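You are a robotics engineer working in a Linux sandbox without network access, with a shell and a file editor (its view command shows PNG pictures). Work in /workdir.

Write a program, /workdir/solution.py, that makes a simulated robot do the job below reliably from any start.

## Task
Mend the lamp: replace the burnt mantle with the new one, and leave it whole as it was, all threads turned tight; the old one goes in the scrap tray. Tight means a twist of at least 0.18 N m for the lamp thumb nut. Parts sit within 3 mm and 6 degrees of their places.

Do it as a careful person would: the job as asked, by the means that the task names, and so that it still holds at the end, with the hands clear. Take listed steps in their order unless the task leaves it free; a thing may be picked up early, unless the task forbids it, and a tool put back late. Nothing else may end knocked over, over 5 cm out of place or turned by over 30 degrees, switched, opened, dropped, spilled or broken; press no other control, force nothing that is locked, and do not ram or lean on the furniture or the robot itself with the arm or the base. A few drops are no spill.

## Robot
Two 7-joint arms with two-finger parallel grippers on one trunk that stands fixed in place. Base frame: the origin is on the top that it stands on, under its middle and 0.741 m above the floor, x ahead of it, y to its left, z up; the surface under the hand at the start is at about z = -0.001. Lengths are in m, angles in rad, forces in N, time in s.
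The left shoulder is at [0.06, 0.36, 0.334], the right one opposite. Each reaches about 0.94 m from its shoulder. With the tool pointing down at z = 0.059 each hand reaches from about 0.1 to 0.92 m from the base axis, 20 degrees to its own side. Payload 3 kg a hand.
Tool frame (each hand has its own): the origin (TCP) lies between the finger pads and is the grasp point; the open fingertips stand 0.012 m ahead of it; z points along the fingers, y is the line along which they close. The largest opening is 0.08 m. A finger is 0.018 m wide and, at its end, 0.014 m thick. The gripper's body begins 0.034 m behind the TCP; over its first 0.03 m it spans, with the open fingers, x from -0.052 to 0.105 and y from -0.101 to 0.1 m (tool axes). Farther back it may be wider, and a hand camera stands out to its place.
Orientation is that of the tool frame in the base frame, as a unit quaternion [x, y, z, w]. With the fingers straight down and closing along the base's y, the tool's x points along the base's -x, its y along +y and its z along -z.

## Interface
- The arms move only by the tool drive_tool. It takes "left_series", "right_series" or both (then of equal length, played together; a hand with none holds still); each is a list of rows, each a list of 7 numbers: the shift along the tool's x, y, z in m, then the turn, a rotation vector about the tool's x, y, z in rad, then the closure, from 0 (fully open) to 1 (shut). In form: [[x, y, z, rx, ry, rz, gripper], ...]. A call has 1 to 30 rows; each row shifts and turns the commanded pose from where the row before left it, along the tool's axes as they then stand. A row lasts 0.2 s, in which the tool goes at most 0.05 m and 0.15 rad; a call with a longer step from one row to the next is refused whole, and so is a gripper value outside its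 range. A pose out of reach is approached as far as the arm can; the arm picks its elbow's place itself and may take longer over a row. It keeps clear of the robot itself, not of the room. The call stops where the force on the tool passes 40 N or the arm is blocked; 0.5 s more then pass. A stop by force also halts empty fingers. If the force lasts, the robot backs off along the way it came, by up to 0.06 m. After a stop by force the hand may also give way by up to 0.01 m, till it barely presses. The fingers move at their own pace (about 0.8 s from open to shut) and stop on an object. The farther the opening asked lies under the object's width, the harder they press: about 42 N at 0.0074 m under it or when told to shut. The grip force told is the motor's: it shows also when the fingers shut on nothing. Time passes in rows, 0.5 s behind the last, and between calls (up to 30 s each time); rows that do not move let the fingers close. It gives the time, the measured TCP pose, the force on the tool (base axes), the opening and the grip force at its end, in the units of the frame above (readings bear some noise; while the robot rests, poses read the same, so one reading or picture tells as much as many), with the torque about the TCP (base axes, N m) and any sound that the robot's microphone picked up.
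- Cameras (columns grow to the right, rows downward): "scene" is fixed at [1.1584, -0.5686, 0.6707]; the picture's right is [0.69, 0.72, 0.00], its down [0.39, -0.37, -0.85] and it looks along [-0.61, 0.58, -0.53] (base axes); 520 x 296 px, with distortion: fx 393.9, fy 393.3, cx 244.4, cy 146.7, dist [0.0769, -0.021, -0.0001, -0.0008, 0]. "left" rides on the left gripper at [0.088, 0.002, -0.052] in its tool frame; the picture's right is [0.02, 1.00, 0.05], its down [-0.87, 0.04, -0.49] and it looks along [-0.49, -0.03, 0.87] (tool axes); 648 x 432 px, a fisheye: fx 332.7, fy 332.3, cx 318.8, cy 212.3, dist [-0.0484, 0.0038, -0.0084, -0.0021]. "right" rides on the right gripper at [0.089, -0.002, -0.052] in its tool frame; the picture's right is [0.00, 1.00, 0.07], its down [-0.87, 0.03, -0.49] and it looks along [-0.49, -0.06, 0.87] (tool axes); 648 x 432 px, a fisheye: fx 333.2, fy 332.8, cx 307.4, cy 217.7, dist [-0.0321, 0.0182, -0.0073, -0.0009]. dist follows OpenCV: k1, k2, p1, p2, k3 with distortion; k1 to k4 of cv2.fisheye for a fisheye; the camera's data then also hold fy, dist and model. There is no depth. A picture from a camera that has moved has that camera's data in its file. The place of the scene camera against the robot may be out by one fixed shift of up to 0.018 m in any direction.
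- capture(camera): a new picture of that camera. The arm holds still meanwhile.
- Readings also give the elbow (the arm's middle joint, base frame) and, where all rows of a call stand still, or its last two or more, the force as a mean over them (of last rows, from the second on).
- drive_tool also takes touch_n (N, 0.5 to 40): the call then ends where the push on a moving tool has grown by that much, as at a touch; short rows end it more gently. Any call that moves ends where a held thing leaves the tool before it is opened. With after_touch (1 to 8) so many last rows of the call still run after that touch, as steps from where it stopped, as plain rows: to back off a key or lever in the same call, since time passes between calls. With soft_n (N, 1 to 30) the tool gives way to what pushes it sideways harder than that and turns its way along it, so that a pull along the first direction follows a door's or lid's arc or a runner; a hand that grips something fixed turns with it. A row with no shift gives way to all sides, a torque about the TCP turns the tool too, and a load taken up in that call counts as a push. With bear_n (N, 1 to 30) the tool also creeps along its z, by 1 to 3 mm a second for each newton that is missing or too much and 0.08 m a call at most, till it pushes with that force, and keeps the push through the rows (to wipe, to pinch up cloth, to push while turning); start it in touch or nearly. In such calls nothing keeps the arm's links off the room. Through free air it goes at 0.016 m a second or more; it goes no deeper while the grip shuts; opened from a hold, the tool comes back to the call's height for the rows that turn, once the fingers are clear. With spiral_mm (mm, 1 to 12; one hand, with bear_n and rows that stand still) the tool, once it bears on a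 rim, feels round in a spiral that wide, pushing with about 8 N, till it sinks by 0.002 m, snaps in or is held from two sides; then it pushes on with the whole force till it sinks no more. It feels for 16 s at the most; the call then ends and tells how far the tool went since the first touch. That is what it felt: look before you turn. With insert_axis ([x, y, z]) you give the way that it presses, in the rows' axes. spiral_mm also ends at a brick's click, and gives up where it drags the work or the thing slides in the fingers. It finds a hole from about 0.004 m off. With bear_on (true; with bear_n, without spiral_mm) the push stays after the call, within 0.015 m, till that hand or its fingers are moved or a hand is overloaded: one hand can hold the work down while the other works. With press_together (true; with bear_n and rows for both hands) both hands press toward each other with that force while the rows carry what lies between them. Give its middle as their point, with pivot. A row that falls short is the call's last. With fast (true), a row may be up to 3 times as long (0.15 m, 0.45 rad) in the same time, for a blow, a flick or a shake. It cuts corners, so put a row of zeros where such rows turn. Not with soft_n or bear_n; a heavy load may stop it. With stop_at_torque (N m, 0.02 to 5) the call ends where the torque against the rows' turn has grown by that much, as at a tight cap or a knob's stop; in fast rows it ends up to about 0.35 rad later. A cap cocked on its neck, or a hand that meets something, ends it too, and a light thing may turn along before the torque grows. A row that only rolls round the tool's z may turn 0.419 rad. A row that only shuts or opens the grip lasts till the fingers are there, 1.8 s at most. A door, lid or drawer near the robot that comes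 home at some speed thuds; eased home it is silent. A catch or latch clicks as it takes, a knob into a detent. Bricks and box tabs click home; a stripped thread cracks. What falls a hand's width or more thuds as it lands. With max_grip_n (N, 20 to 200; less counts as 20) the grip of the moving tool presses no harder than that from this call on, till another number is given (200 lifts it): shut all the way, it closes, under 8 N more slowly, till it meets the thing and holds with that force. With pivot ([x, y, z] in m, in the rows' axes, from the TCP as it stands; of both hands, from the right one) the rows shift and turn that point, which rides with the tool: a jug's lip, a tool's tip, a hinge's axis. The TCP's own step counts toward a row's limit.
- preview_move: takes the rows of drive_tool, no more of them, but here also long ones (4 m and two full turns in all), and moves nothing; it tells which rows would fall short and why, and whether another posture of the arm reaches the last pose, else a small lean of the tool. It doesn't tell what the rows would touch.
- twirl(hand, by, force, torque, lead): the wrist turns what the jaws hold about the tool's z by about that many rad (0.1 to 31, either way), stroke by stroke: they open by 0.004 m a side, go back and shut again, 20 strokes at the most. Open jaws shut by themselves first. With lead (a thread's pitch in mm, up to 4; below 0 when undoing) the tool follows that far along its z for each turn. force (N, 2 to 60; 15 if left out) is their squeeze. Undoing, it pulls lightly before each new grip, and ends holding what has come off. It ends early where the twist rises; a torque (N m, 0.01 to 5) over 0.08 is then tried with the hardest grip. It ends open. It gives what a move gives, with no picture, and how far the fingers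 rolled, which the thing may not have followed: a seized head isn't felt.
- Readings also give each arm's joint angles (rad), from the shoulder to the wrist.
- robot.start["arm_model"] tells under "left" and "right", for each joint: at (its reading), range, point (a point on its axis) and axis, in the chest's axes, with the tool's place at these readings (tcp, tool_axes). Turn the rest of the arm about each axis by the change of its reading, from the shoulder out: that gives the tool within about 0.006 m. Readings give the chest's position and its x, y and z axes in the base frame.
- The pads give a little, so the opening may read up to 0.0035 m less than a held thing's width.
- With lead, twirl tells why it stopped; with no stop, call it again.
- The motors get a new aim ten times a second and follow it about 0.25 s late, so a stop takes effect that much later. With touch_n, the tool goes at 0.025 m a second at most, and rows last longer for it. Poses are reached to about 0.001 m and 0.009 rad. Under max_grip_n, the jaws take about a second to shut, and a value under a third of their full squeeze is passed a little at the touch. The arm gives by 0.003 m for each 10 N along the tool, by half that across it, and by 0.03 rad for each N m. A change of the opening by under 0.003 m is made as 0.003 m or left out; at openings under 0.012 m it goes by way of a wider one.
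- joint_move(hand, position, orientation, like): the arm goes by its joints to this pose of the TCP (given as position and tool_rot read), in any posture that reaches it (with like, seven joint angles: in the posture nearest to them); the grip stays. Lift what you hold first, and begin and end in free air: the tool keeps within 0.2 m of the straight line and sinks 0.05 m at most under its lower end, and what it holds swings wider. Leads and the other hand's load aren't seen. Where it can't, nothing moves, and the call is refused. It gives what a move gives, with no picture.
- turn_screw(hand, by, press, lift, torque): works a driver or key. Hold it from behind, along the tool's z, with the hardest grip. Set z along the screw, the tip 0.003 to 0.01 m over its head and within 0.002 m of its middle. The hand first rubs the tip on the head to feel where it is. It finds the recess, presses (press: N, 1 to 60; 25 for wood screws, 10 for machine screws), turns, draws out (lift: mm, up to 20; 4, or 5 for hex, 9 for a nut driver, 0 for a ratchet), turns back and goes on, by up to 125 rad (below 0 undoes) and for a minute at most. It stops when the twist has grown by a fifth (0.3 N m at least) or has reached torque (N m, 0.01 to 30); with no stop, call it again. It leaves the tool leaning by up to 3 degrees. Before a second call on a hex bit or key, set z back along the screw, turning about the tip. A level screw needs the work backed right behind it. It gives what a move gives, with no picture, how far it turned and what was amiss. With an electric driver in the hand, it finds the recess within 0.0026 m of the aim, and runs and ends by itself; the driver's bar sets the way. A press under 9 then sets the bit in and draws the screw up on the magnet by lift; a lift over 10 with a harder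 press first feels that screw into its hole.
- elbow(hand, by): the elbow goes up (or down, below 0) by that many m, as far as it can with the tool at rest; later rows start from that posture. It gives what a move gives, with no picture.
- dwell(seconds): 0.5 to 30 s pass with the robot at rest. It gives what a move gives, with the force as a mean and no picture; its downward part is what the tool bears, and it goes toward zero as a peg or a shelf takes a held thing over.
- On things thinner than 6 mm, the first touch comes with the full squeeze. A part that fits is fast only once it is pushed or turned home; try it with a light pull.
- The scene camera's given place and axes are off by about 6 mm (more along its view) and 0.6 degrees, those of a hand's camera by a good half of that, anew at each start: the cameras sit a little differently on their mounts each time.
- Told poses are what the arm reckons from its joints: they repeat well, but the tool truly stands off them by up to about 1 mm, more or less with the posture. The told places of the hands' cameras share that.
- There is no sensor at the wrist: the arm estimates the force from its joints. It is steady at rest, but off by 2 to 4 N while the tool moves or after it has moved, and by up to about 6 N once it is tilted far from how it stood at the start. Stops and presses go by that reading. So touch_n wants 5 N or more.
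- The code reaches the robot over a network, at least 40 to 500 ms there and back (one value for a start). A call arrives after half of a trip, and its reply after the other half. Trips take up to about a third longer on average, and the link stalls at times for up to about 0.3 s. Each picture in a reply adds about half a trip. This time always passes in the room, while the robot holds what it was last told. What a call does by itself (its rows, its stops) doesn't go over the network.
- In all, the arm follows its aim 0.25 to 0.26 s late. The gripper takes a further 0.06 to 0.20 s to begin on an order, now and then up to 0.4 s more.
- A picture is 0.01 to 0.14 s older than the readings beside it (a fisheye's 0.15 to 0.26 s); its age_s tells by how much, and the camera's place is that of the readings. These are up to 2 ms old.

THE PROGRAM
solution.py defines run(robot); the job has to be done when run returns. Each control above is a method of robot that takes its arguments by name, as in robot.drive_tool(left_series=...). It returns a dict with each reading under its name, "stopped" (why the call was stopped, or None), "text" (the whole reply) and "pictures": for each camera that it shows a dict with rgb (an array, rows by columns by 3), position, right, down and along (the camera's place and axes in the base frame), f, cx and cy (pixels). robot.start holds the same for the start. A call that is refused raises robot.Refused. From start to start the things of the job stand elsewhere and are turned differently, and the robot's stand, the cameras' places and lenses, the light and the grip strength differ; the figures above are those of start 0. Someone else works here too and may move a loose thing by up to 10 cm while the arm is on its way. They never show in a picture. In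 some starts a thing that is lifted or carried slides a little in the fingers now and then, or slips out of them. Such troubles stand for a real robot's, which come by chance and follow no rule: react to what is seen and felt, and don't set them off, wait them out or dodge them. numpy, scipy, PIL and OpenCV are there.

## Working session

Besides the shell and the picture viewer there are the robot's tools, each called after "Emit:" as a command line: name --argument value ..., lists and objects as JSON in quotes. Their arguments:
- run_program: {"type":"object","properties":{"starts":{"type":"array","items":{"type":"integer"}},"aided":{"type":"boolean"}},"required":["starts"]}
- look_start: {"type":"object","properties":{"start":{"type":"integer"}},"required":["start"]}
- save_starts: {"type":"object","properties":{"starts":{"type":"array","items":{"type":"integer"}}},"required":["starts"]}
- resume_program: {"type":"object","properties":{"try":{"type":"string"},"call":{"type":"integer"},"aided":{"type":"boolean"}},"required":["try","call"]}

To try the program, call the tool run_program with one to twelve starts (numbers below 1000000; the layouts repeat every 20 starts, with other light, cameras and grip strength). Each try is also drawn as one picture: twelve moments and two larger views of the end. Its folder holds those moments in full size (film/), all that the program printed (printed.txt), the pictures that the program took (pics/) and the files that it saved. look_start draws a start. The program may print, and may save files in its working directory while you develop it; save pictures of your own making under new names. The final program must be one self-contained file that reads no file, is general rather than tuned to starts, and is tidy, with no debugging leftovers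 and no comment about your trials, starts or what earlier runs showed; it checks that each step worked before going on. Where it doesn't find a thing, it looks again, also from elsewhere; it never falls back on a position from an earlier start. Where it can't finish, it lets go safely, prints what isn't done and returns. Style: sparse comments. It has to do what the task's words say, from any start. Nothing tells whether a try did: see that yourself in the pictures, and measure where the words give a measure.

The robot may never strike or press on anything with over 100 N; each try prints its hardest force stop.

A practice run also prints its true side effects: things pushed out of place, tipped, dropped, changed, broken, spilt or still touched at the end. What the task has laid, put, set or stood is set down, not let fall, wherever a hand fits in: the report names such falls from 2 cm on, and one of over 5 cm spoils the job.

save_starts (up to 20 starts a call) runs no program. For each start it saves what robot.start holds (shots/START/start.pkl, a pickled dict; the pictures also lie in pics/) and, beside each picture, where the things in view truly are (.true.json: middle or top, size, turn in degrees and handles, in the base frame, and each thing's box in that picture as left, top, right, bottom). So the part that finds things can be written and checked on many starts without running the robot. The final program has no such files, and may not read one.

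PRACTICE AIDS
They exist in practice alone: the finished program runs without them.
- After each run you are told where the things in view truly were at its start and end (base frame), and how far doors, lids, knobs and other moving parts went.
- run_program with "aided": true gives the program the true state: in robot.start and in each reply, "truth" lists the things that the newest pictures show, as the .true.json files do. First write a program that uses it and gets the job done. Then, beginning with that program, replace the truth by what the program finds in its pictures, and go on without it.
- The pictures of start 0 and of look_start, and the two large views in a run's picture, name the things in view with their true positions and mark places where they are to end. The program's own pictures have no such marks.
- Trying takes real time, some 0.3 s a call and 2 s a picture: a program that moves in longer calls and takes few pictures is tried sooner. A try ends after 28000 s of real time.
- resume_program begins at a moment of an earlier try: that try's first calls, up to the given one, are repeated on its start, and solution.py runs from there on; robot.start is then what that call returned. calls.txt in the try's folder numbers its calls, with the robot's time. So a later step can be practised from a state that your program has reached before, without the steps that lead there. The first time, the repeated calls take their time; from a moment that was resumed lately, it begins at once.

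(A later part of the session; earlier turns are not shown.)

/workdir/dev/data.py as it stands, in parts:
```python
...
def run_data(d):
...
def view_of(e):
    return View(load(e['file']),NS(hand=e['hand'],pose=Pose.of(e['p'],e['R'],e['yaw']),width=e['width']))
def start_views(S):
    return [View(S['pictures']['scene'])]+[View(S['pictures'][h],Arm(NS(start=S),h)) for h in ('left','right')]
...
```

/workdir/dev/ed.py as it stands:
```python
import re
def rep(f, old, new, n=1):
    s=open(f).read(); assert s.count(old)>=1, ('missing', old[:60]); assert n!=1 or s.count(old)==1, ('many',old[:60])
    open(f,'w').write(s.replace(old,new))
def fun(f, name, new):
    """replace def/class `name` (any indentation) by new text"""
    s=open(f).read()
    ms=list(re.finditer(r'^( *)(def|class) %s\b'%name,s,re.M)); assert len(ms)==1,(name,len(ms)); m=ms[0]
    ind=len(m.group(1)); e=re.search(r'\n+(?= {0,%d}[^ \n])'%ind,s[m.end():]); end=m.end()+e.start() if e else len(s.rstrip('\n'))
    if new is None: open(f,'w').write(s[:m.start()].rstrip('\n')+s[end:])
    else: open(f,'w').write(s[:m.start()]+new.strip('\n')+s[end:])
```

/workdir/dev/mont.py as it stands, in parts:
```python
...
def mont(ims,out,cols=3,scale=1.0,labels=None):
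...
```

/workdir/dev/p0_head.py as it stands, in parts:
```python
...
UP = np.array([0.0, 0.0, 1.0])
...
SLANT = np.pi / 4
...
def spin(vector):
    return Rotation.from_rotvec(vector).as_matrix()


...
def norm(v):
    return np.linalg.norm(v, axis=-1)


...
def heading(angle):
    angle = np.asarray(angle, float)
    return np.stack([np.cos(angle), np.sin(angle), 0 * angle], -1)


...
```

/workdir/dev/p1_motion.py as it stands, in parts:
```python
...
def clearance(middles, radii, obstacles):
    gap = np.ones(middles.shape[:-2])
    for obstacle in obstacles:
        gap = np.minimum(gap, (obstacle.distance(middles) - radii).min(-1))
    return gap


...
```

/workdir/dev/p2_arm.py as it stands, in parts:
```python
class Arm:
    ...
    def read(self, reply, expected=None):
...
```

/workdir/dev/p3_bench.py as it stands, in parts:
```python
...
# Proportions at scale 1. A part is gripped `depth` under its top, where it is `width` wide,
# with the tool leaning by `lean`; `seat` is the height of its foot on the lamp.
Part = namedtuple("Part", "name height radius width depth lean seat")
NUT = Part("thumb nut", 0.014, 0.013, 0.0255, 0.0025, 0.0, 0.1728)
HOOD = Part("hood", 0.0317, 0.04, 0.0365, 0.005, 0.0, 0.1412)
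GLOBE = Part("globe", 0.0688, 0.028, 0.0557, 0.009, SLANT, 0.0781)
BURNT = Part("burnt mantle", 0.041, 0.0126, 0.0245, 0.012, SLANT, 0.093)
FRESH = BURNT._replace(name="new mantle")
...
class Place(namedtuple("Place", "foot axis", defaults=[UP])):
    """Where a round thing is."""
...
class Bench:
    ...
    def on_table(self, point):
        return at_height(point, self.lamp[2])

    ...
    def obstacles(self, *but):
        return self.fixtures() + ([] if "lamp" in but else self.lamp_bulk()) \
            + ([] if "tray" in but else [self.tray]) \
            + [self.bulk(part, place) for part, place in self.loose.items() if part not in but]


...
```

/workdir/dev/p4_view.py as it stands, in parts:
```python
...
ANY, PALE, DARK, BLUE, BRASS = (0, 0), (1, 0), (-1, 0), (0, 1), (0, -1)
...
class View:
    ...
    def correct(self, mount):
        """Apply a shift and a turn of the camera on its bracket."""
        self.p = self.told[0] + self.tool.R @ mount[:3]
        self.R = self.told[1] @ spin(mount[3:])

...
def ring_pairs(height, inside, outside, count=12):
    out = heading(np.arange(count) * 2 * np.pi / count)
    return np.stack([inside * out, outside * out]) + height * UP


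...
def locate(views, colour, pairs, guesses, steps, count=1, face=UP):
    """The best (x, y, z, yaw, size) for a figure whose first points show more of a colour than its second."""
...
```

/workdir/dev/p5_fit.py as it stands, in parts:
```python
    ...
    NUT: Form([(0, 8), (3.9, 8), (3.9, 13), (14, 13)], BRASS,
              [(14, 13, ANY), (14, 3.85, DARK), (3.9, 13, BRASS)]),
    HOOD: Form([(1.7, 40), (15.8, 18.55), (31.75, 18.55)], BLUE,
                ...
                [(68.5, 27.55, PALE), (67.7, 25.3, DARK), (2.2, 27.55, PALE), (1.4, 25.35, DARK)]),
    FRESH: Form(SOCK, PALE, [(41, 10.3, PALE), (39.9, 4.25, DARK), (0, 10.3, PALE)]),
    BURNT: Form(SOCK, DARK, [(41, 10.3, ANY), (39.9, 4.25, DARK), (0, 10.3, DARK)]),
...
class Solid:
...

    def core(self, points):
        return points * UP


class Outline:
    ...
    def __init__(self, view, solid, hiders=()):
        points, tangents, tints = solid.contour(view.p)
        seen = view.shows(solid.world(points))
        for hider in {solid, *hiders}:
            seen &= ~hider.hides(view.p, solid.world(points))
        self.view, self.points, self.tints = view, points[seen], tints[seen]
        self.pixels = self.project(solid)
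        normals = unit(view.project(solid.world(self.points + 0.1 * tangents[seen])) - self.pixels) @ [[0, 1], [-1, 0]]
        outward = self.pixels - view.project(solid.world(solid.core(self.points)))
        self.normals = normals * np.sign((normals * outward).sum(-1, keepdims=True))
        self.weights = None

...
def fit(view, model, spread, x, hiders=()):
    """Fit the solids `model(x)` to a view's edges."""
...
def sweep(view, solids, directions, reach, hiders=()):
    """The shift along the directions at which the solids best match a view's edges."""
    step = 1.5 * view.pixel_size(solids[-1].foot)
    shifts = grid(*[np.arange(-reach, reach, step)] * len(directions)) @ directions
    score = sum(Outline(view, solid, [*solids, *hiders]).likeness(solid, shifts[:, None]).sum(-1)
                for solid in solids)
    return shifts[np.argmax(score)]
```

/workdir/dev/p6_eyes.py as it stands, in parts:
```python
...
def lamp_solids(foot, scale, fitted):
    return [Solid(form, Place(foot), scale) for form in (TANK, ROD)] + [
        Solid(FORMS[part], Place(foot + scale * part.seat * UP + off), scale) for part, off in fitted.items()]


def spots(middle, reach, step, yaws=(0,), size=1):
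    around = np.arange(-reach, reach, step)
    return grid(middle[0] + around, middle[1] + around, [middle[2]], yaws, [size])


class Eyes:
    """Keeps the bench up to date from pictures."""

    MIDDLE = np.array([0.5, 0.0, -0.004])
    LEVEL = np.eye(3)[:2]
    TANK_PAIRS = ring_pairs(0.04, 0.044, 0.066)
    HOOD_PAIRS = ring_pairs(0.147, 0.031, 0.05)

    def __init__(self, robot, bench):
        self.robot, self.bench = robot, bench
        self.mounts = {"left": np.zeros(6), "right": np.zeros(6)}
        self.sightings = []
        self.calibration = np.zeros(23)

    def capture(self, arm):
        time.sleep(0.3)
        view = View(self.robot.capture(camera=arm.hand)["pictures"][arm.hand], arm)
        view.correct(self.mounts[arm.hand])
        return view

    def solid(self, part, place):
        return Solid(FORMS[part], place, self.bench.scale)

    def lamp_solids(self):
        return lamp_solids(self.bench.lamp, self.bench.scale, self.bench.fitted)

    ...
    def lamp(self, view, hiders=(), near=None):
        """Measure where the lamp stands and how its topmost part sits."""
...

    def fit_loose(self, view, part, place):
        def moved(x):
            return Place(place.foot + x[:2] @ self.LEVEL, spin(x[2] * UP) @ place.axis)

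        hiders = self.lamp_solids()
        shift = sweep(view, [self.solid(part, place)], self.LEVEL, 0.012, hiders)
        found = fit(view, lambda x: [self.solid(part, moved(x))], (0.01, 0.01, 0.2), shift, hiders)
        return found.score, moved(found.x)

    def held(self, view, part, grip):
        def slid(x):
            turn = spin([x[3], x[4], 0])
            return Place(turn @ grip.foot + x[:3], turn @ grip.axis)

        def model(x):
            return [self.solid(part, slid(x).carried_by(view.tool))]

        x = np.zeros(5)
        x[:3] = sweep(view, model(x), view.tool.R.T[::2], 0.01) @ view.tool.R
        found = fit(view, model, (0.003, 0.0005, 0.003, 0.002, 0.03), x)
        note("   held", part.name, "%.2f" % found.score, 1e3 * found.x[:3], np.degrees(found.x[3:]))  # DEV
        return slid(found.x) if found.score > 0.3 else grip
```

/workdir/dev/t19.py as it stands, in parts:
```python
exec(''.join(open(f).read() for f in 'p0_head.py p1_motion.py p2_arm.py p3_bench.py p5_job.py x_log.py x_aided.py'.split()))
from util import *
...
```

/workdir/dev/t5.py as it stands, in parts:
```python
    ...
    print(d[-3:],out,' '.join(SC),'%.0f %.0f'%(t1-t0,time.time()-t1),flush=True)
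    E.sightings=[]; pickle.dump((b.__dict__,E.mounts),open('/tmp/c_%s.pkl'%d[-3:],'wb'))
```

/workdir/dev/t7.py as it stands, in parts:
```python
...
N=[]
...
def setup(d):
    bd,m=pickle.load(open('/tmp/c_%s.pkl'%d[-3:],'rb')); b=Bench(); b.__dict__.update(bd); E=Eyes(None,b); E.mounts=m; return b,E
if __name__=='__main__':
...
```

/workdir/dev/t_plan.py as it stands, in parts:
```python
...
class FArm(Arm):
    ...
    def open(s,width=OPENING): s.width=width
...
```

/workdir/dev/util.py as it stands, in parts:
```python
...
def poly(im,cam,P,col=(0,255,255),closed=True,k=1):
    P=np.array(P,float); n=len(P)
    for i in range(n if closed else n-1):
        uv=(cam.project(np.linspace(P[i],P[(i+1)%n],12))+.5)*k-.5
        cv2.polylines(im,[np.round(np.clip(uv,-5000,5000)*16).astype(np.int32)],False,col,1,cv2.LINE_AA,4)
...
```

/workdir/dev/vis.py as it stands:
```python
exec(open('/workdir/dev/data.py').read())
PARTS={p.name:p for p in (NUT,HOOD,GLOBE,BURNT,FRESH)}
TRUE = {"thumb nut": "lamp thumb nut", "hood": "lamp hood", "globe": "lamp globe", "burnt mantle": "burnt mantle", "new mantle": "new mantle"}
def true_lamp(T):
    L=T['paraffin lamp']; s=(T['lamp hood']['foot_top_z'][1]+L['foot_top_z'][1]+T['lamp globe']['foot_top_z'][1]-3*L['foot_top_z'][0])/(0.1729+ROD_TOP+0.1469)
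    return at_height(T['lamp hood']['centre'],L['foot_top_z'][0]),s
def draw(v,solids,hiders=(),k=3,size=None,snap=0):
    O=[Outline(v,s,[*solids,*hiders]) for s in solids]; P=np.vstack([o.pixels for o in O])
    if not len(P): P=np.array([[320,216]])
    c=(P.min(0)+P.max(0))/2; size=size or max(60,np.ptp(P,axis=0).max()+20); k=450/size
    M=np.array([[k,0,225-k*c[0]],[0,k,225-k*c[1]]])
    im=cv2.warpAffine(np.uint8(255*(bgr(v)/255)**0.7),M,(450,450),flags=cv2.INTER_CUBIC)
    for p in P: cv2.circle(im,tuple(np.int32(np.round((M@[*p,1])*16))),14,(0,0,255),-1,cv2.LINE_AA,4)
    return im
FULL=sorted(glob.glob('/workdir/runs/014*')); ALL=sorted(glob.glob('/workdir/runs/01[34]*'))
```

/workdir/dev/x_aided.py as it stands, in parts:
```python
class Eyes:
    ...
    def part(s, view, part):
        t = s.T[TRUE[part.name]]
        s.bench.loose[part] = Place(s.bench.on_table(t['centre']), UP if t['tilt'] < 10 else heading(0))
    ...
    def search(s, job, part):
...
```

```bash
cd /workdir/dev && cat /tmp/o1 /tmp/o2 | python3 -c "
import sys,re,collections,numpy as np
D=collections.defaultdict(list); row=[]
for l in sys.stdin:
    if l.startswith('9 '): print(' '.join(row)); row=[]
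    m=re.search(r'slack (\S+)',l)
    if m: row.append(m.group(1))
    if 'on rod' in l: row.append('|')
    tag=' '.join(l.split()[1:3])[:9]
    for k,m in (('H',re.search(r' H (.{4,5}) (\d\.\d\d) d\[(.*?)\]',l)),('P',re.search(r' P (.{4,5}) (\d\.\d\d) d\[(.*?)\]',l)),('L',re.search(r' L ()(\d\.\d\d) n\d+ d\[(.*?)\]',l))):
        if m:
            d=np.linalg.norm([float(x) for x in m.group(3).split()]); D[k+m.group(1)].append((float(m.group(2)),d))
            if float(m.group(2))<0.42 or d>2.2: D['bad'].append(l.strip()[:150])
print(' '.join(row))
bad=D.pop('bad')
for k,v in D.items(): v=np.array(v); print(k,len(v),np.percentile(v[:,0],[0,5,25,50,100]).round(2),np.percentile(v[:,1],[50,75,95]).round(1))
print('\n'.join(dict.fromkeys(bad)))
"
```

```text
-0.3/0 0.3/0 0.2/1 1.4/2 2.6/3 3.5/4 4.7/5 5.9/6 7.1/7 8.3/9
1.3/1 1.2/1 1.3/2 2.7/3 3.5/3 4.8/5 5.8/6 8.1/8 6.8/7 | 5.9/5 4.2/3 3.6/4 2.7/3 1.4/2 0.5/1 0.0/0 0.3/0 0.5/0 0.2/-1 0.5/0
0.2/0 0.2/0 0.4/0 1.6/2 2.7/3 3.7/3 4.8/4 5.8/5 6.9/7 8.2/7 8.8/9 | 7.6/8 6.5/7 5.2/5 4.4/4 2.9/3 1.8/2 1.7/2 1.7/2 0.9/0 0.2/0 0.4/0 0.4/0 0.5/0
1.3/2 2.6/2 2.8/2 3.6/3 4.5/4 5.6/5 6.6/6 7.6/7 8.3/8 | 8.8/6 5.7/4 6.0/5 5.4/3 4.5/2 2.6/1 2.2/1 1.9/1 2.2/1 2.1/0 1.2/-1 0.7/0 0.4/0 -0.7/0
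-0.0/0 0.1/0 0.2/-1 1.1/1 1.9/0 3.0/2 4.5/3 4.7/4 5.6/3 7.3/6 | 5.1/5 4.4/3 3.3/2 2.9/2 1.6/1 0.7/-1 0.2/0 0.1/0 -0.1/0 0.0/0 -0.0/0
0.0/0 0.4/0 0.6/0 1.9/1 2.7/2 4.1/3 5.1/4 6.3/5 7.5/7 8.2/7 | 7.0/6 5.8/5 4.6/4 3.4/3 2.5/2 1.5/1 0.9/1 1.1/0 0.4/0 0.2/0 -0.1/0 -0.9/0
0.9/0 0.0/0 0.0/0 0.0/0 0.9/1 1.9/3 2.8/4 3.7/5 4.6/6 5.6/7 6.5/8 | 8.3/6 7.4/5 6.4/4 5.5/3 4.6/2 3.7/1 3.2/0 3.2/0 3.0/0 3.0/0 3.0/0 3.0/0
0.1/0 0.3/0 0.3/0 1.4/1 2.4/2 3.5/3 4.6/4 5.5/6 6.8/7 7.8/8 8.9/9 10.7/11 | 8.0/8 6.9/7 5.9/6 4.8/5 3.8/4 2.6/3 2.2/2 2.2/2 1.3/1 0.9/1 0.2/0 0.2/0 0.1/0 -0.2/0
-0.4/0 0.3/0 0.4/0 1.3/1 2.3/2 3.2/2 4.1/3 5.2/4 6.1/5 7.0/6 8.1/7 10.2/9 | 7.8/7 6.8/6 6.4/5 5.7/4 4.4/3 3.5/2 2.8/2 2.8/2 2.2/1 1.7/1 1.2/0 0.5/0 0.6/0 -0.1/0
0.2/0 0.0/0 0.2/0 1.2/1 2.5/2 3.4/3 4.6/4 5.6/5 6.7/6 8.0/8 8.6/8 10.1/10 | 7.7/8 6.7/6 5.5/5 4.5/4 3.5/3 2.4/2 2.0/2 1.8/2 1.5/1 0.8/0 0.2/0 0.1/0 0.1/0 0.3/0
0.4/0 0.7/0 0.9/1 2.2/1 2.9/3 3.4/3 5.7/3 5.9/5 5.6/5 7.4/7 | 5.7/5 4.7/4 3.5/3 2.5/2 1.8/1 0.8/0 0.4/0 0.4/0 0.3/0 0.3/0 0.1/0
0.8/1 1.0/1 1.0/1 1.0/2 1.9/2 2.9/2 3.8/4 4.7/5 5.6/6 6.6/7
L 415 [0.04 0.07 0.5  0.56 0.86] [ 0.8  1.4 60.9]
Hthumb 54 [0.13 0.68 0.72 0.74 0.8 ] [1.  1.2 2.2]
Pthumb 33 [0.25 0.43 0.71 0.75 0.8 ] [0.8 0.9 2.5]
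Hhood 44 [0.59 0.62 0.69 0.72 0.81] [0.8 1.  1.9]
Phood 33 [0.21 0.29 0.46 0.62 0.75] [0.7 1.3 2.1]
Hglobe 45 [0.12 0.66 0.7  0.75 0.9 ] [0.9 1.1 1.6]
Pglobe 36 [0.46 0.58 0.73 0.78 0.89] [0.8 1.3 1.6]
Hburnt 22 [0.22 0.54 0.6  0.64 0.72] [1.1 1.4 1.9]
Pnew m 22 [0.49 0.54 0.73 0.77 0.83] [0.7 1.  1.7]
Hnew m 22 [0.66 0.74 0.76 0.79 0.84] [0.8 0.9 1.5]
31 over tray      H burnt 0.22 d[ 0.3 -0.3 -1.4] tilt 17.3/17 0.1
50 picked         H thumb 0.13 d[ 0.1 -1.3 46.3] tilt 0.1/0 0.1
42 picked         H globe 0.12 d[ 0.6 -0.4 49.5] tilt 0.2/0 0.1
22 lifted         H hood 0.65 d[-0.4 -0.2  2.4] tilt 0.4/0 L 0.59 n439 d[-0.1  1.4] x[ 0.   -0.05 -0.18  0.12] 0.2
24 set down       P hood 0.39 d[ 0.5 -0.1] 0.1
25 over lamp      L 0.56 n570 d[1.3 2.5] x[ 0.   -0.05 -0.08  0.43] 0.2
26 lifted         H globe 0.70 d[1.1 1.  1.5] tilt 0.3/0 L 0.53 n315 d[0.5 2.4] x[-0.01 -0.01 -0.17  1.01] 0.2
44 at part        P hood 0.33 d[-0.8 -0.2] 0.1
46 over lamp      H hood 0.71 d[-0.9  1.   1.5] tilt 0.0/0 L 0.49 n411 d[2.1 4.4] x[ 0.   -0.56 -0.69 -0.64] 0.2
51 over lamp      H thumb 0.69 d[-0.4 -0.9  2.2] tilt 0.8/1 L 0.50 n310 d[0.4 1. ] x[ 0.   -0.63 -0.66  0.55] 0.2
54 nut stroke     L 0.38 n316 d[1.  0.7] x[ 0.01  0.   -0.    5.7 ] rel 181 slack 5.7/4 0.3
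63 tighten        L 0.41 n285 d[0.6 0.8] x[ 0.01 -0.01  0.    1.23] rel 204 slack 1.2/-1 0.3
64 tighten        L 0.40 n285 d[ 1.  -0.8] x[ 0.   -0.   -0.02  0.69] rel 188 slack 0.7/0 0.3
13 nut stroke     L 0.27 n300 d[0.2 1.5] x[ 0.01  0.01 -0.    2.38] rel 246 slack 1.9/0 0.3
17 nut stroke     L 0.27 n327 d[0.3 2. ] x[-0.01  0.   -0.    6.31] rel 287 slack 5.6/3 0.3
18 nut stroke     L 0.41 n333 d[ 0.6 -0.5] x[ 0.01 -0.01  0.    7.3 ] rel 211 slack 7.3/6 0.3
56 nut stroke     L 0.37 n313 d[ 1.7 -1.6] x[-0.    0.01  0.01  3.31] rel 167 slack 3.3/2 0.3
59 nut stroke     L 0.51 n308 d[ 1.3 -2.1] x[ 0.01 -0.01 -0.01  0.65] rel 24 slack 0.7/-1 0.3
63 tighten        L 0.41 n290 d[1.  0.6] x[-0.   -0.   -0.    0.16] rel 191 slack 0.2/0 0.4
11 over lamp      L 0.05 n448 d[-0.1 60.9] x[ 0.    0.   -0.    4.97] rel 82 slack 0.0/0 0.2
12 nut gripped    L 0.12 n146 d[-0.1 60.9] x[-0.    0.   -0.   -0.03] rel 82 slack 0.0/0 0.3
13 nut loosened   L 0.07 n218 d[-0.1 60.9] x[ 0.   -0.    0.   -0.25] rel 122 slack 0.0/0 0.3
14 nut stroke     L 0.07 n368 d[-0.1 60.9] x[ 0.01 -0.   -0.    6.74] rel 52 slack 0.9/1 0.3
15 nut stroke     L 0.05 n355 d[-0.1 60.9] x[-0.   -0.   -0.    3.72] rel 345 slack 1.9/3 0.3
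16 nut stroke     L 0.08 n375 d[-0.1 60.9] x[-0.   -0.   -0.    8.41] rel 277 slack 2.8/4 0.3
17 nut stroke     L 0.06 n376 d[-0.1 60.9] x[ 0. -0. -0.  9.] rel 210 slack 3.7/5 0.3
18 nut stroke     L 0.05 n359 d[-0.1 60.9] x[ 0.   -0.   -0.    5.91] rel 141 slack 4.6/6 0.3
19 nut stroke     L 0.07 n375 d[-0.1 60.9] x[ 0.   -0.   -0.   11.39] rel 73 slack 5.6/7 0.3
20 nut stroke     L 0.06 n378 d[-0.1 60.9] x[ 0.   -0.   -0.   12.46] rel 5 slack 6.5/8 0.4
21 lifted         H thumb 0.78 d[ 0.2  0.5 -0.3] tilt 0.4/0 L 0.06 n303 d[-0.1 60.9] x[ 0.   -0.02 -0.09 -0.52] 0.3
23 set down       P thumb 0.52 d[ 0.2 -2.5] 0.1
24 over lamp      L 0.07 n392 d[-0.1 60.9] x[ 0.   -0.08 -0.04 -0.28] 0.2
25 lifted         H hood 0.62 d[-0.1  0.5 -0.8] tilt 0.1/0 L 0.08 n83 d[-0.1 60.9] x[ 0.   -0.03 -0.01 -1.12] 0.2
28 over lamp      L 0.04 n442 d[-0.1 60.9] x[ 0.   -0.12  0.01 -1.34] 0.1
29 lifted         H globe 0.68 d[ 0.6 -0.3  0. ] tilt 0.5/0 L 0.06 n337 d[-0.1 60.9] x[ 0.   -0.13 -0.02 -1.6 ] 0.2
32 over lamp      L 0.05 n325 d[-0.1 60.9] x[0.   0.06 0.08 2.51] 0.1
33 lifted         H burnt 0.72 d[ 0.3  0.7 -0.5] tilt 0.5/0 L 0.04 n289 d[-0.1 60.9] x[-0.  0.  0.  0.] 0.2
39 over lamp      H new m 0.82 d[ 0.1 -0.3 -0.1] tilt 0.1/0 L 0.05 n75 d[-0.1 60.9] x[0. 0. 0. 0.] 0.1
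40 put on         L 0.05 n253 d[-0.1 60.9] x[-0.    0.01  0.08  2.59] 0.1
44 over lamp      H globe 0.67 d[-0.1  1.2 -1.1] tilt 0.2/1 L 0.06 n334 d[-0.1 60.9] x[ 0.    0.05 -0.12 -2.71] 0.2
45 put on         L 0.05 n570 d[-0.1 60.9] x[ 0.   -0.01 -0.19  1.11] 0.2
47 at part        P hood 0.22 d[-2.8 -2.8] 0.2
49 over lamp      H hood 0.71 d[-0.5 -0.2 -0.3] tilt 0.1/0 L 0.19 n62 d[-0.1 60.9] x[-0.    0.03  0.04  3.89] 0.2
50 put on         L 0.07 n424 d[-0.1 60.9] x[-0.   -0.02 -0.03 -3.83] 0.3
51 over part      P thumb 0.45 d[ 0.5 -2.4] 0.1
52 at part        P thumb 0.25 d[ 0.1 -4.1] 0.2
54 over lamp      H thumb 0.75 d[-0.2 -0.1 -0.5] tilt 0.5/0 L 0.07 n301 d[-0.1 60.9] x[0.   0.06 0.11 0.38] 0.3
55 nut on rod     H thumb 0.77 d[ 0.7 -0.1 -0.8] tilt 0.5/0 L 0.05 n385 d[-0.1 60.9] x[ 0.    0.02 -0.3  -6.01] 0.3
56 nut stroke     L 0.09 n169 d[-0.1 61.9] x[ 0.    0.   -0.    6.75] rel 75 slack 8.3/6 0.4
57 nut stroke     L 0.10 n170 d[-1.1 61.9] x[-0.    0.    0.    9.83] rel 143 slack 7.4/5 0.4
58 nut stroke     L 0.08 n170 d[-1.1 61.9] x[ 0.   -0.   -0.    9.43] rel 210 slack 6.4/4 0.4
59 nut stroke     L 0.10 n137 d[-1.1 61.9] x[-0.   -0.   -0.    4.49] rel 278 slack 5.5/3 0.4
60 nut stroke     L 0.11 n137 d[-1.1 61.9] x[ 0.   -0.   -0.    3.85] rel 353 slack 4.6/2 0.4
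61 nut stroke     L 0.12 n137 d[-0.1 61.9] x[0.   0.   0.   3.54] rel 59 slack 3.7/1 0.4
62 nut stroke     L 0.06 n404 d[-0.1 61.9] x[ 0.    0.   -0.    0.97] rel 278 slack 3.2/0 0.3
63 nut nearly down L 0.06 n369 d[-0.1 61.9] x[-0.   -0.   -0.    8.55] rel 278 slack 3.2/0 0.3
64 tighten        L 0.05 n356 d[-0.1 60.7] x[-0.   -0.   -0.   -0.03] rel 221 slack 3.0/0 0.2
65 tighten        L 0.06 n336 d[-1.1 60.6] x[0.   0.   0.   2.51] rel 221 slack 3.0/0 0.3
66 done           L 0.08 n285 d[-1.1 60.6] x[-0.   -0.    0.    4.35] rel 221 slack 3.0/0 0.2
67 over lamp      L 0.05 n453 d[-1.1 60.6] x[ 0.  -0.   0.   7.8] rel 221 slack 3.0/0 0.3
47 at part        P hood 0.21 d[-0.2 -2.1] 0.2
52 at part        P thumb 0.39 d[1.9 0.8] 0.1
48 at part        P hood 0.39 d[-0.5 -0.3] 0.1
17 nut stroke     L 0.29 n339 d[-1.   2.1] x[0.   0.01 0.   6.29] rel 120 slack 5.6/5 0.3
11 over lamp      L 0.08 n419 d[-95.2  55. ] x[ 0.   -0.   -0.    4.39] rel 350 slack 1.0/1 0.3
12 nut gripped    L 0.08 n30 d[-96.2  55. ] x[0. 0. 0. 0.] rel 350 slack 1.0/1 0.2
13 nut loosened   L 0.11 n102 d[-96.2  55. ] x[-0.    0.    0.    2.12] rel 29 slack 1.0/2 0.3
14 nut stroke     L 0.08 n492 d[-94.6  54.3] x[ 0.   -0.    0.    4.31] rel 318 slack 1.9/2 0.3
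15 nut stroke     L 0.09 n491 d[-95.3  54.5] x[-0.    0.   -0.    8.16] rel 248 slack 2.9/2 0.3
16 nut stroke     L 0.09 n489 d[-95.2  54.6] x[-0.   0.  -0.   8.8] rel 178 slack 3.8/4 0.4
17 nut stroke     L 0.09 n493 d[-94.5  53.1] x[ 0.   -0.    0.    5.08] rel 105 slack 4.7/5 0.3
18 nut stroke     L 0.08 n474 d[-93.9  55.6] x[ 0.    0.   -0.   10.03] rel 33 slack 5.6/6 0.3
19 nut stroke     L 0.09 n492 d[-94.8  55.7] x[ 0.01 -0.    0.   11.63] rel 325 slack 6.6/7 0.3
20 lifted         H thumb 0.17 d[-86.3 -10.4 217.4] tilt 0.1/156 L 0.07 n382 d[-93.8  56.7] x[ 0.   -0.05  0.12 -0.88] 0.3
```

```bash
cd /workdir/dev && cat > t8.py <<'E'
__name__='x'; exec(open('t7.py').read())
ims=[];lab=[]
for k,i in [('117',47),('117',52),('117',23),('118',47),('114',44),('115',13),('115',17),('130',17)]:
    d='/workdir/runs/014_start'+k; S,L=run_data(d); b,E=setup(d); e=L[i]; T=e['all']; v=view_of(e); v.correct(E.mounts[v.hand]); foot,s=true_lamp(L[3]['all'])
    if 'nut' in e['tag']:
        b.lamp=b.on_table(T['lamp hood']['centre']); b.fitted[NUT]=e['slack']*UP; N.clear(); E.lamp(v); x=N[0][2]/1e3
        ims.append(draw(v,lamp_solids(b.on_table(T['lamp hood']['centre'])+x[:3],b.scale,{**b.fitted,NUT:x[3:]}))); print(k,i,N[0],[(T[n]['tilt'],T[n]['foot_top_z']) for n in ('paraffin lamp','lamp hood','lamp thumb nut')],L[3]['all']['lamp hood']['foot_top_z'])
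    else:
        p=min(PARTS.values(),key=lambda p:norm((T[TRUE[p.name]]['centre']-e['p'])[:2])); c=b.on_table(T[TRUE[p.name]]['centre'])
        sc,pl=E.fit_loose(v,p,Place(c+[0.005,-0.004,0])); ims.append(draw(v,[E.solid(p,pl)])); print(k,i,sc,1e3*(b.lamp-foot),b.scale-s)
    lab.append('%s %d'%(k,i))
mont(ims,'/workdir/v/a.png',4,1,lab)
E
python3 t8.py
```

```text
117 47 0.22061469723867744 [-0.17  0.23  1.92] -0.0147129515161748
117 52 0.24919355569356513 [-0.17  0.23  1.92] -0.0147129515161748
117 23 0.5154851965655228 [-0.17  0.23  1.92] -0.0147129515161748
118 47 0.6224462416003754 [ 0.46 -0.74  0.37] 0.0006501186766962874
114 44 0.32583465014359514 [0.39 0.41 1.18] -8.109750688300998e-05
115 13 ('   lamp 0.30', 300, array([ 1.28,  1.69,  0.01,  0.7 , -0.3 ,  2.45])) [(1, [-0.002, 0.185]), (1, [0.141, 0.175]), (1, [0.175, 0.19])] [0.14, 0.172]
115 17 ('   lamp 0.27', 331, array([ 0.85,  1.49,  0.  , -0.1 ,  0.07,  6.56])) [(1, [-0.002, 0.186]), (1, [0.14, 0.175]), (1, [0.178, 0.193])] [0.14, 0.172]
130 17 ('   lamp 0.36', 338, array([-0.31, -1.92,  0.01,  0.51,  0.81,  6.48])) [(1, [-0.007, 0.182]), (1, [0.137, 0.171]), (1, [0.176, 0.191])] [0.137, 0.169]
```

View /workdir/v/a.png

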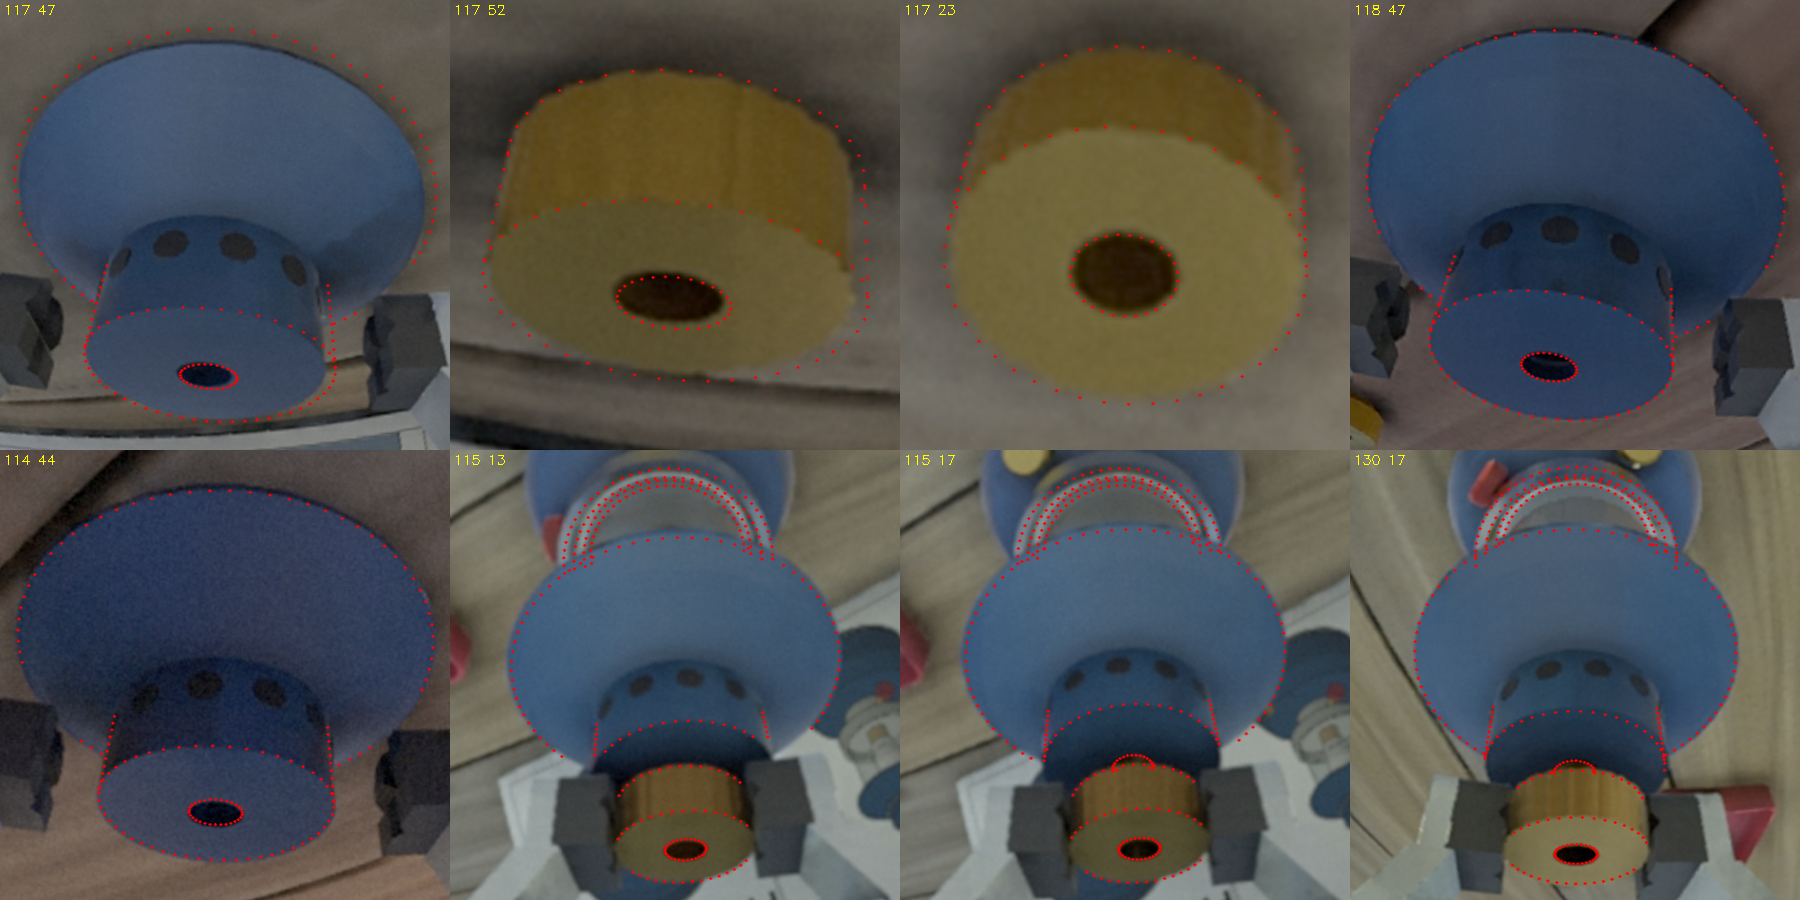

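```bash
cd /workdir/dev && cat > /tmp/e.py <<'E'
from ed import *
rep('p5_fit.py','''[(14, 13, ANY), (14, 3.85, DARK), (3.9, 13, BRASS)]),''','''[(14, 13, ANY), (14, 3.85, DARK), (3.9, 13, BRASS), (0, 8, ANY), (0, 3.85, DARK)]),''')
rep('p5_fit.py','''[(41, 10.3, PALE), (39.9, 4.25, DARK), (0, 10.3, PALE)]''','''[(41, 10.3, PALE), (39.9, 4.25, DARK), (0, 10.3, PALE)]''')
rep('p3_bench.py','''# with the tool leaning by `lean`; `seat` is the height of its foot on the lamp.
Part = namedtuple("Part", "name height radius width depth lean seat")
NUT = Part("thumb nut", 0.014, 0.013, 0.0255, 0.0025, 0.0, 0.1728)
HOOD = Part("hood", 0.0317, 0.04, 0.0365, 0.005, 0.0, 0.1412)
GLOBE = Part("globe", 0.0688, 0.028, 0.0557, 0.009, SLANT, 0.0781)
BURNT = Part("burnt mantle", 0.041, 0.0126, 0.0245, 0.012, SLANT, 0.093)''','''# with the tool leaning by `lean`; `seat` is the height of its foot on the lamp, and
# `tilts` are the angles at which it can come to rest on the table.
Part = namedtuple("Part", "name height radius width depth lean seat tilts")
NUT = Part("thumb nut", 0.014, 0.013, 0.0255, 0.0015, 0.0, 0.1728, (0, 90, 180))
HOOD = Part("hood", 0.0317, 0.04, 0.0365, 0.005, 0.0, 0.1412, (0, 124))
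GLOBE = Part("globe", 0.0688, 0.028, 0.0557, 0.009, SLANT, 0.0781, (0,))
BURNT = Part("burnt mantle", 0.041, 0.0126, 0.0245, 0.012, SLANT, 0.093, (0, 90))''')
fun('p6_eyes.py','fit_loose','''
    def fit_loose(self, view, part, place):
        half = self.bench.scale * part.height / 2
        middle = place.foot + half * place.axis

        def moved(x):
            axis = spin(x[3] * UP) @ place.axis
            return Place(middle + x[:3] - half * axis, axis)

        hiders = self.lamp_solids()
        x = np.append(sweep(view, [self.solid(part, place)], self.LEVEL, 0.012, hiders), 0)
        found = fit(view, lambda x: [self.solid(part, moved(x))], (0.01, 0.01, 0.001, 0.2), x, hiders)
        return found.score, moved(found.x)

    def resting(self, part, point, tilts):
        """The ways in which a part can rest on the table with its middle over a point."""
        axes = [np.cos(tilt) * UP + np.sin(tilt) * heading(turn) for tilt in np.radians(tilts)
                for turn in (np.arange(12) * np.pi / 6 if np.sin(tilt) > 0.1 else [0])]
        return [Place(self.bench.on_table(point - self.bench.scale * part.height / 2 * axis)
                      + self.solid(part, Place(point, axis)).depth() * UP, axis) for axis in axes]

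    def candidates(self, views, part, middle, reach):
        bench = self.bench
        colour, step, pairs = self.FIGURES[part]
        guesses = spots(bench.on_table(middle), reach, step, size=bench.scale)
        free = clearance(guesses[:, None, :3] + 0.01 * UP, 0.005, bench.obstacles("tray", *bench.loose)) > 0
        return locate(views, colour, pairs, guesses[free], (step, step, 0, 0, 0), 6)
''')
rep('p6_eyes.py','''    HOOD_PAIRS = ring_pairs(0.147, 0.031, 0.05)
''','''    HOOD_PAIRS = ring_pairs(0.147, 0.031, 0.05)
    FIGURES = {NUT: (BRASS, 0.006, ring_pairs(0.01, 0.008, 0.021, 8)),
               HOOD: (BLUE, 0.012, ring_pairs(0.01, 0.026, 0.052)),
               GLOBE: (PALE, 0.002, np.hstack([ring_pairs(0.068, 0.0265, r) for r in (0.021, 0.032)])),
               BURNT: (DARK, 0.006, ring_pairs(0.02, 0.006, 0.028, 8)),
               FRESH: (PALE, 0.006, ring_pairs(0.025, 0.007, 0.028, 8))}
''')
rep('p5_fit.py','''    def core(self, points):
        return points * UP
''','''    def depth(self):
        """How far it reaches under the middle of its foot."""
        lowest = self.axes[2]
        return max(r * norm(lowest[:2]) - h * lowest[2] for h, r in [(0, 0), *self.form.profile])
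''')
rep('p5_fit.py','solid.core(self.points)','self.points * UP')
E
PYTHONPATH=. python3 /tmp/e.py
cat > t9.py <<'E'
__name__='x'; exec(open('t7.py').read())
for d in ALL[int(sys.argv[1])::2]:
    S,L=run_data(d); b,E=setup(d); T=L[3]['all']; V=start_views(S)[1:]+[view_of(e) for e in L[:4]]; t0=time.time()
    for v in V: v.correct(E.mounts[v.hand])
    m=T['new mantle']['centre'][:2]; out=''
    for sc,c in E.candidates(V,FRESH,E.MIDDLE,0.5):
        F=sorted([E.fit_loose(v,FRESH,Place(c[:3]))[0] for v in V])[::-1]
        out+=' |%s%.0f %.1f:%s'%('*' if norm(c[:2]-m)<0.015 else '',1e3*norm(c[:2]-m),sc,','.join('%.0f'%(100*f) for f in F[:3]))
    print(d[-3:],out,'%.0f'%(time.time()-t0),flush=True)
E
python3 t9.py 0 & python3 t9.py 1; wait
```

```text
Traceback (most recent call last):
  File "/workdir/dev/t9.py", line 3, in <module>
    S,L=run_data(d); b,E=setup(d); T=L[3]['all']; V=start_views(S)[1:]+[view_of(e) for e in L[:4]]; t0=time.time()
                         ~~~~~^^^
  File "<string>", line 5, in setup
TypeError: Part.__new__() missing 1 required positional argument: 'tilts'
Traceback (most recent call last):
  File "/workdir/dev/t9.py", line 3, in <module>
    S,L=run_data(d); b,E=setup(d); T=L[3]['all']; V=start_views(S)[1:]+[view_of(e) for e in L[:4]]; t0=time.time()
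                         ~~~~~^^^
  File "<string>", line 5, in setup
TypeError: Part.__new__() missing 1 required positional argument: 'tilts'
```

```bash
cd /workdir/dev && sed -i "s|E.sightings=\[\]; pickle.dump((b.__dict__,E.mounts)|E.sightings=[]; b.fitted={p.name:o for p,o in b.fitted.items()}; pickle.dump((b.__dict__,E.mounts)|" t5.py && sed -i "s|b.__dict__.update(bd);|b.__dict__.update(bd); b.fitted={PARTS[n]:o for n,o in b.fitted.items()};|" t7.py && (python3 t5.py 0 & python3 t5.py 1; wait) | sort | cut -c1-130
cat > t8.py <<'E'
__name__='x'; exec(open('t7.py').read())
d='/workdir/runs/013_start104'; S,L=run_data(d); b,E=setup(d); V=start_views(S)+[view_of(e) for e in L[:4]]; ims=[]
for v in V:
    im=bgr(v); B=b.leaflet[0]; poly(im,v,B.middle+np.array([(-1,-1,0),(1,-1,0),(1,1,0),(-1,1,0)])*B.half@B.axes.T); ims.append(im)
print(B.half); mont(ims,'/workdir/v/a.png',4,0.7)
E
python3 t8.py; python3 t9.py 0 & python3 t9.py 1; wait
```

```text
100 [-0.3  0.8  0. ] -0.002 F1 [4. 4. 2.] T1 2 | [-0.3  0.3  0.9] +0.000 slack 0.3/0 44 44 37 33 37 38 65 57 58 62 76 9 13
101 [1.4 0.5 1.6] -0.002 F1 [4. 3. 2.] T1 2 | [ 0.6  0.  -1.3] +0.004 slack 0.9/1 60 49 44 45 43 42 65 65 66 63 71 9 13
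102 [1.4 0.4 1.5] -0.004 F1 [4. 2. 3.] T1 0 | [0.6 0.4 0.1] -0.001 slack 0.2/0 55 52 49 42 42 44 61 63 65 67 68 9 13
103 [0.8 3.1 0.9] -0.007 F1 [3. 2. 5.] T1 2 | [0.2 0.3 0.3] -0.007 slack 2.1/2 00 00 47 45 46 41 61 62 59 62 68 9 12
104 [2.6 1.1 1.8] -0.008 F1 [91. 61.  3.] T1 3 | [ 0.   0.1 -0.1] -0.002 slack 0.2/0 44 38 37 37 39 36 57 60 57 56 67 9 12
105 [-0.3  0.6  2.3] -0.004 F1 [3. 5. 2.] T1 5 | [ 0.2  0.6 -0.1] +0.001 slack 0.9/1 60 47 47 46 50 41 65 66 65 65 72 9 14
106 [ 1.7 -0.3  5. ] -0.015 F1 [10.  6.  5.] T1 4 | [-0.2 -0.4  2.8] -0.012 slack 2.4/1 40 44 32 48 34 43 57 57 55 55 60 8 12
107 [1.1 0.2 1.8] -0.001 F1 [5. 4. 2.] T1 1 | [ 0.7 -0.4 -0.2] -0.002 slack 0.1/0 46 51 38 45 39 45 60 61 66 67 73 10 14
108 [-0.4  0.9 -1.6] -0.006 F1 [1. 3. 3.] T1 1 | [-0.8  0.5  2.2] -0.006 slack 0.8/0 38 51 39 45 43 43 61 58 61 67 75 9 12
109 [ 0.2  0.5 -0.2] -0.008 F1 [2. 2. 4.] T1 1 | [-0.5 -0.7 -0.1] -0.004 slack 2.1/2 48 57 44 47 32 46 63 64 67 65 74 9 12
110 [ 0.2  0.6 -0.5] -0.009 F1 [1. 2. 2.] T1 3 | [0.2 0.1 1.1] -0.005 slack 0.5/0 43 45 40 35 41 31 53 62 54 58 73 9 14
111 [-1.3  2.1  0.6] -0.007 F1 [4. 4. 3.] T1 3 | [ 0.3  0.5 -0.1] -0.001 slack 0.2/0 [ 0.1 -0.2  0.5] 49 50 49 46 51 41 66 57 65 5
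112 [ 0.  -0.2  1.8] -0.001 F1 [5. 6. 3.] T1 1 | [-0.6  0.4  0.2] +0.002 slack 1.3/1 [ 0.2  0.1 -0.1] 48 49 42 44 41 47 65 59 63 6
113 [-1.5 -0.3 -0.5] -0.005 F1 [2. 1. 1.] T1 2 | [-0.3  0.2  0.5] -0.001 slack 0.3/0 [ 0.  -0.1 -0.3] 61 45 46 38 49 43 65 67 60 6
114 [ 1.8  3.4 -0.3] -0.005 F1 [3. 3. 5.] T1 7 | [0.4 0.4 1.3] -0.001 slack 1.9/2 [ 0.2 -0.2 -0.8] 49 45 45 40 47 43 64 56 57 63 6
115 [ 0.2 -0.8 -4. ] -0.002 F1 [3. 6. 2.] T1 3 | [-0.  -0.8 -0.2] -0.001 slack 0.2/0 [-0.3 -0.   0.2] 39 44 38 35 38 34 60 64 57 6
116 [1.4 0.6 2.9] -0.005 F1 [3. 7. 1.] T1 7 | [ 1.1  0.1 -0.7] +0.001 slack 0.7/0 [-0.  -0.   0.4] 46 53 47 50 45 47 62 59 59 53 7
117 [2.1 1.7 1.8] -0.007 F1 [2. 5. 4.] T1 4 | [-0.2  0.2  1.9] -0.015 slack 0.5/0 [-0.8  0.1  1.7] 45 45 42 45 31 47 63 64 62 66 7
118 [ 0.3 -0.7  0.1] -0.001 F1 [1. 1. 3.] T1 1 | [ 0.5 -0.7  0.3] +0.001 slack 0.1/0 [ 0.1 -0.1 -0.1] 59 51 45 51 48 42 61 64 65 6
119 [ 2.4 -0.1  1.9] +0.002 F1 [1. 3. 1.] T1 4 | [0.5 0.1 0.1] +0.000 slack 1.2/1 00 00 43 37 45 41 61 65 63 64 65 8 14
120 [ 0.1  1.2 -2.1] +0.000 F1 [3. 3. 2.] T1 2 | [-0.3 -0.2 -2.2] +0.008 slack 0.0/0 [ 0.8 -0.2 -0.1] 54 43 43 35 42 40 64 60 61 6
127 [1.4 1.2 1.6] -0.003 F1 [5. 4. 4.] T1 3 | [0.1 0.2 0.2] -0.003 slack 0.2/0 [-0.1  0.1 -0. ] 53 53 38 47 44 45 61 60 65 64 74 9
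130 [-0.9  0.8  0.4] -0.005 F1 [1. 2. 4.] T1 1 | [-0.  -0.2  0.1] -0.004 slack 0.6/0 [-0.3 -0.4  0.7] 45 48 47 41 44 40 60 65 62 5
139 [ 0.1 -3.3 -3.3] +0.003 F1 [3. 3. 5.] T1 3 | [ 0.3 -0.1  1.1] +0.001 slack 1.2/1 [-0.4  0.9 -0.3] 34 00 40 30 43 31 58 61 64 5
[0.18 0.13 0.  ]
101  |*2 4.9:70,63,62 |381 2.4:13,12,10 |361 2.4:15,13,11 |537 2.0:18,18,16 |413 2.0:17,13,8 |137 1.8:15,12,11 3
100  |*6 4.0:65,62,57 |219 2.8:16,13,13 |261 2.8:20,16,14 |192 2.6:17,16,12 |313 2.3:13,12,9 |331 2.2:19,18,13 3
103  |*8 4.5:64,62,61 |507 2.4:15,14,10 |423 2.1:20,19,15 |420 2.0:17,16,13 |439 1.9:21,17,11 |368 1.9:16,15,14 2
102  |*4 5.1:69,65,65 |449 2.0:16,12,7 |470 2.0:17,12,12 |367 1.9:18,18,14 |175 1.8:23,19,18 |330 1.8:14,13,11 3
105  |*9 4.7:79,76,76 |394 3.2:15,12,10 |438 3.1:13,11,9 |365 2.9:18,16,15 |334 2.5:32,13,13 |497 2.3:14,12,12 3
104  |430 3.3:16,16,15 |403 3.1:20,18,14 |*7 3.0:67,60,48 |462 2.8:16,13,13 |508 2.4:18,16,15 |261 2.1:33,31,24 3
107  |*5 4.7:70,65,60 |413 3.3:30,19,14 |331 2.2:15,13,9 |300 2.0:15,13,7 |118 1.9:24,19,14 |351 1.7:17,14,9 2
106  |*1 4.7:57,57,55 |512 2.4:15,14,8 |475 2.3:14,12,7 |524 1.7:13,13,10 |590 1.6:24,14,11 |584 1.5:11,10,8 3
109  |*6 4.8:75,68,67 |409 2.6:27,15,15 |380 2.3:18,18,15 |66 2.3:23,17,10 |376 2.3:16,15,8 |383 2.2:26,19,18 3
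108  |*9 5.0:73,63,62 |221 3.0:23,21,16 |302 2.4:23,14,11 |167 2.3:19,14,13 |349 2.3:19,17,13 |195 2.0:18,16,15 3
119  |684 2.3:17,16,15 |*7 2.2:56,55,39 |433 2.1:22,20,16 |702 2.1:23,15,15 |867 2.0:26,18,17 |926 2.0:22,20,19 3
110  |*4 3.9:68,54,51 |225 3.1:20,18,15 |215 3.0:20,19,18 |172 3.0:25,24,19 |304 3.0:28,18,16 |190 2.8:17,14,11 3
112  |*2 4.7:72,60,57 |447 2.4:17,16,10 |468 2.1:16,14,10 |356 1.9:17,17,16 |497 1.8:16,11,8 |442 1.8:19,19,16 3
111  |330 2.9:14,14,11 |241 2.8:31,22,17 |295 2.6:14,12,11 |341 2.5:19,15,8 |392 2.1:11,11,9 |*7 1.9:74,64,59 3
114  |*5 3.4:75,69,49 |448 3.2:16,13,13 |380 2.7:19,16,12 |384 2.6:14,14,14 |292 2.3:20,15,12 |495 2.3:13,11,11 3
113  |*2 3.1:56,53,52 |430 2.8:12,12,9 |430 2.8:12,12,9 |459 2.6:12,12,11 |458 2.4:26,23,18 |480 2.2:24,20,16 3
116  |*7 4.4:85,74,67 |434 2.5:18,18,16 |443 2.5:19,19,17 |461 2.3:19,15,14 |150 2.2:28,27,14 |509 2.2:15,13,12 3
115  |*3 4.3:66,65,58 |310 2.9:34,24,21 |354 2.7:14,12,9 |302 2.7:17,17,16 |329 2.6:17,11,11 |435 2.6:18,16,14 3
118  |*7 3.2:66,62,44 |449 3.2:12,11,10 |556 3.0:15,10,10 |619 2.9:25,24,19 |552 2.7:24,19,12 |524 2.6:17,16,15 2
117  |*7 4.9:72,71,62 |434 3.1:14,13,13 |376 2.7:20,17,17 |478 2.6:11,10,9 |433 2.4:42,15,9 |526 2.2:12,10,9 3
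127  |*5 4.7:73,70,57 |410 3.1:19,18,16 |114 2.3:23,14,14 |296 2.2:21,17,9 |321 2.1:13,13,11 |349 1.9:15,14,14 3
120  |*5 4.6:69,62,56 |221 3.0:18,16,12 |263 2.9:18,11,9 |197 2.7:20,15,15 |332 2.7:18,15,14 |213 2.3:19,16,16 2
139  |405 3.4:20,20,19 |405 2.7:23,20,15 |414 2.7:23,21,17 |425 2.7:28,16,16 |640 2.5:39,24,15 |542 2.3:20,19,18 3
130  |*8 3.3:56,52,51 |230 3.1:23,21,17 |172 2.9:25,21,20 |215 2.8:20,18,18 |191 2.7:21,16,15 |311 2.7:18,18,14 3
```

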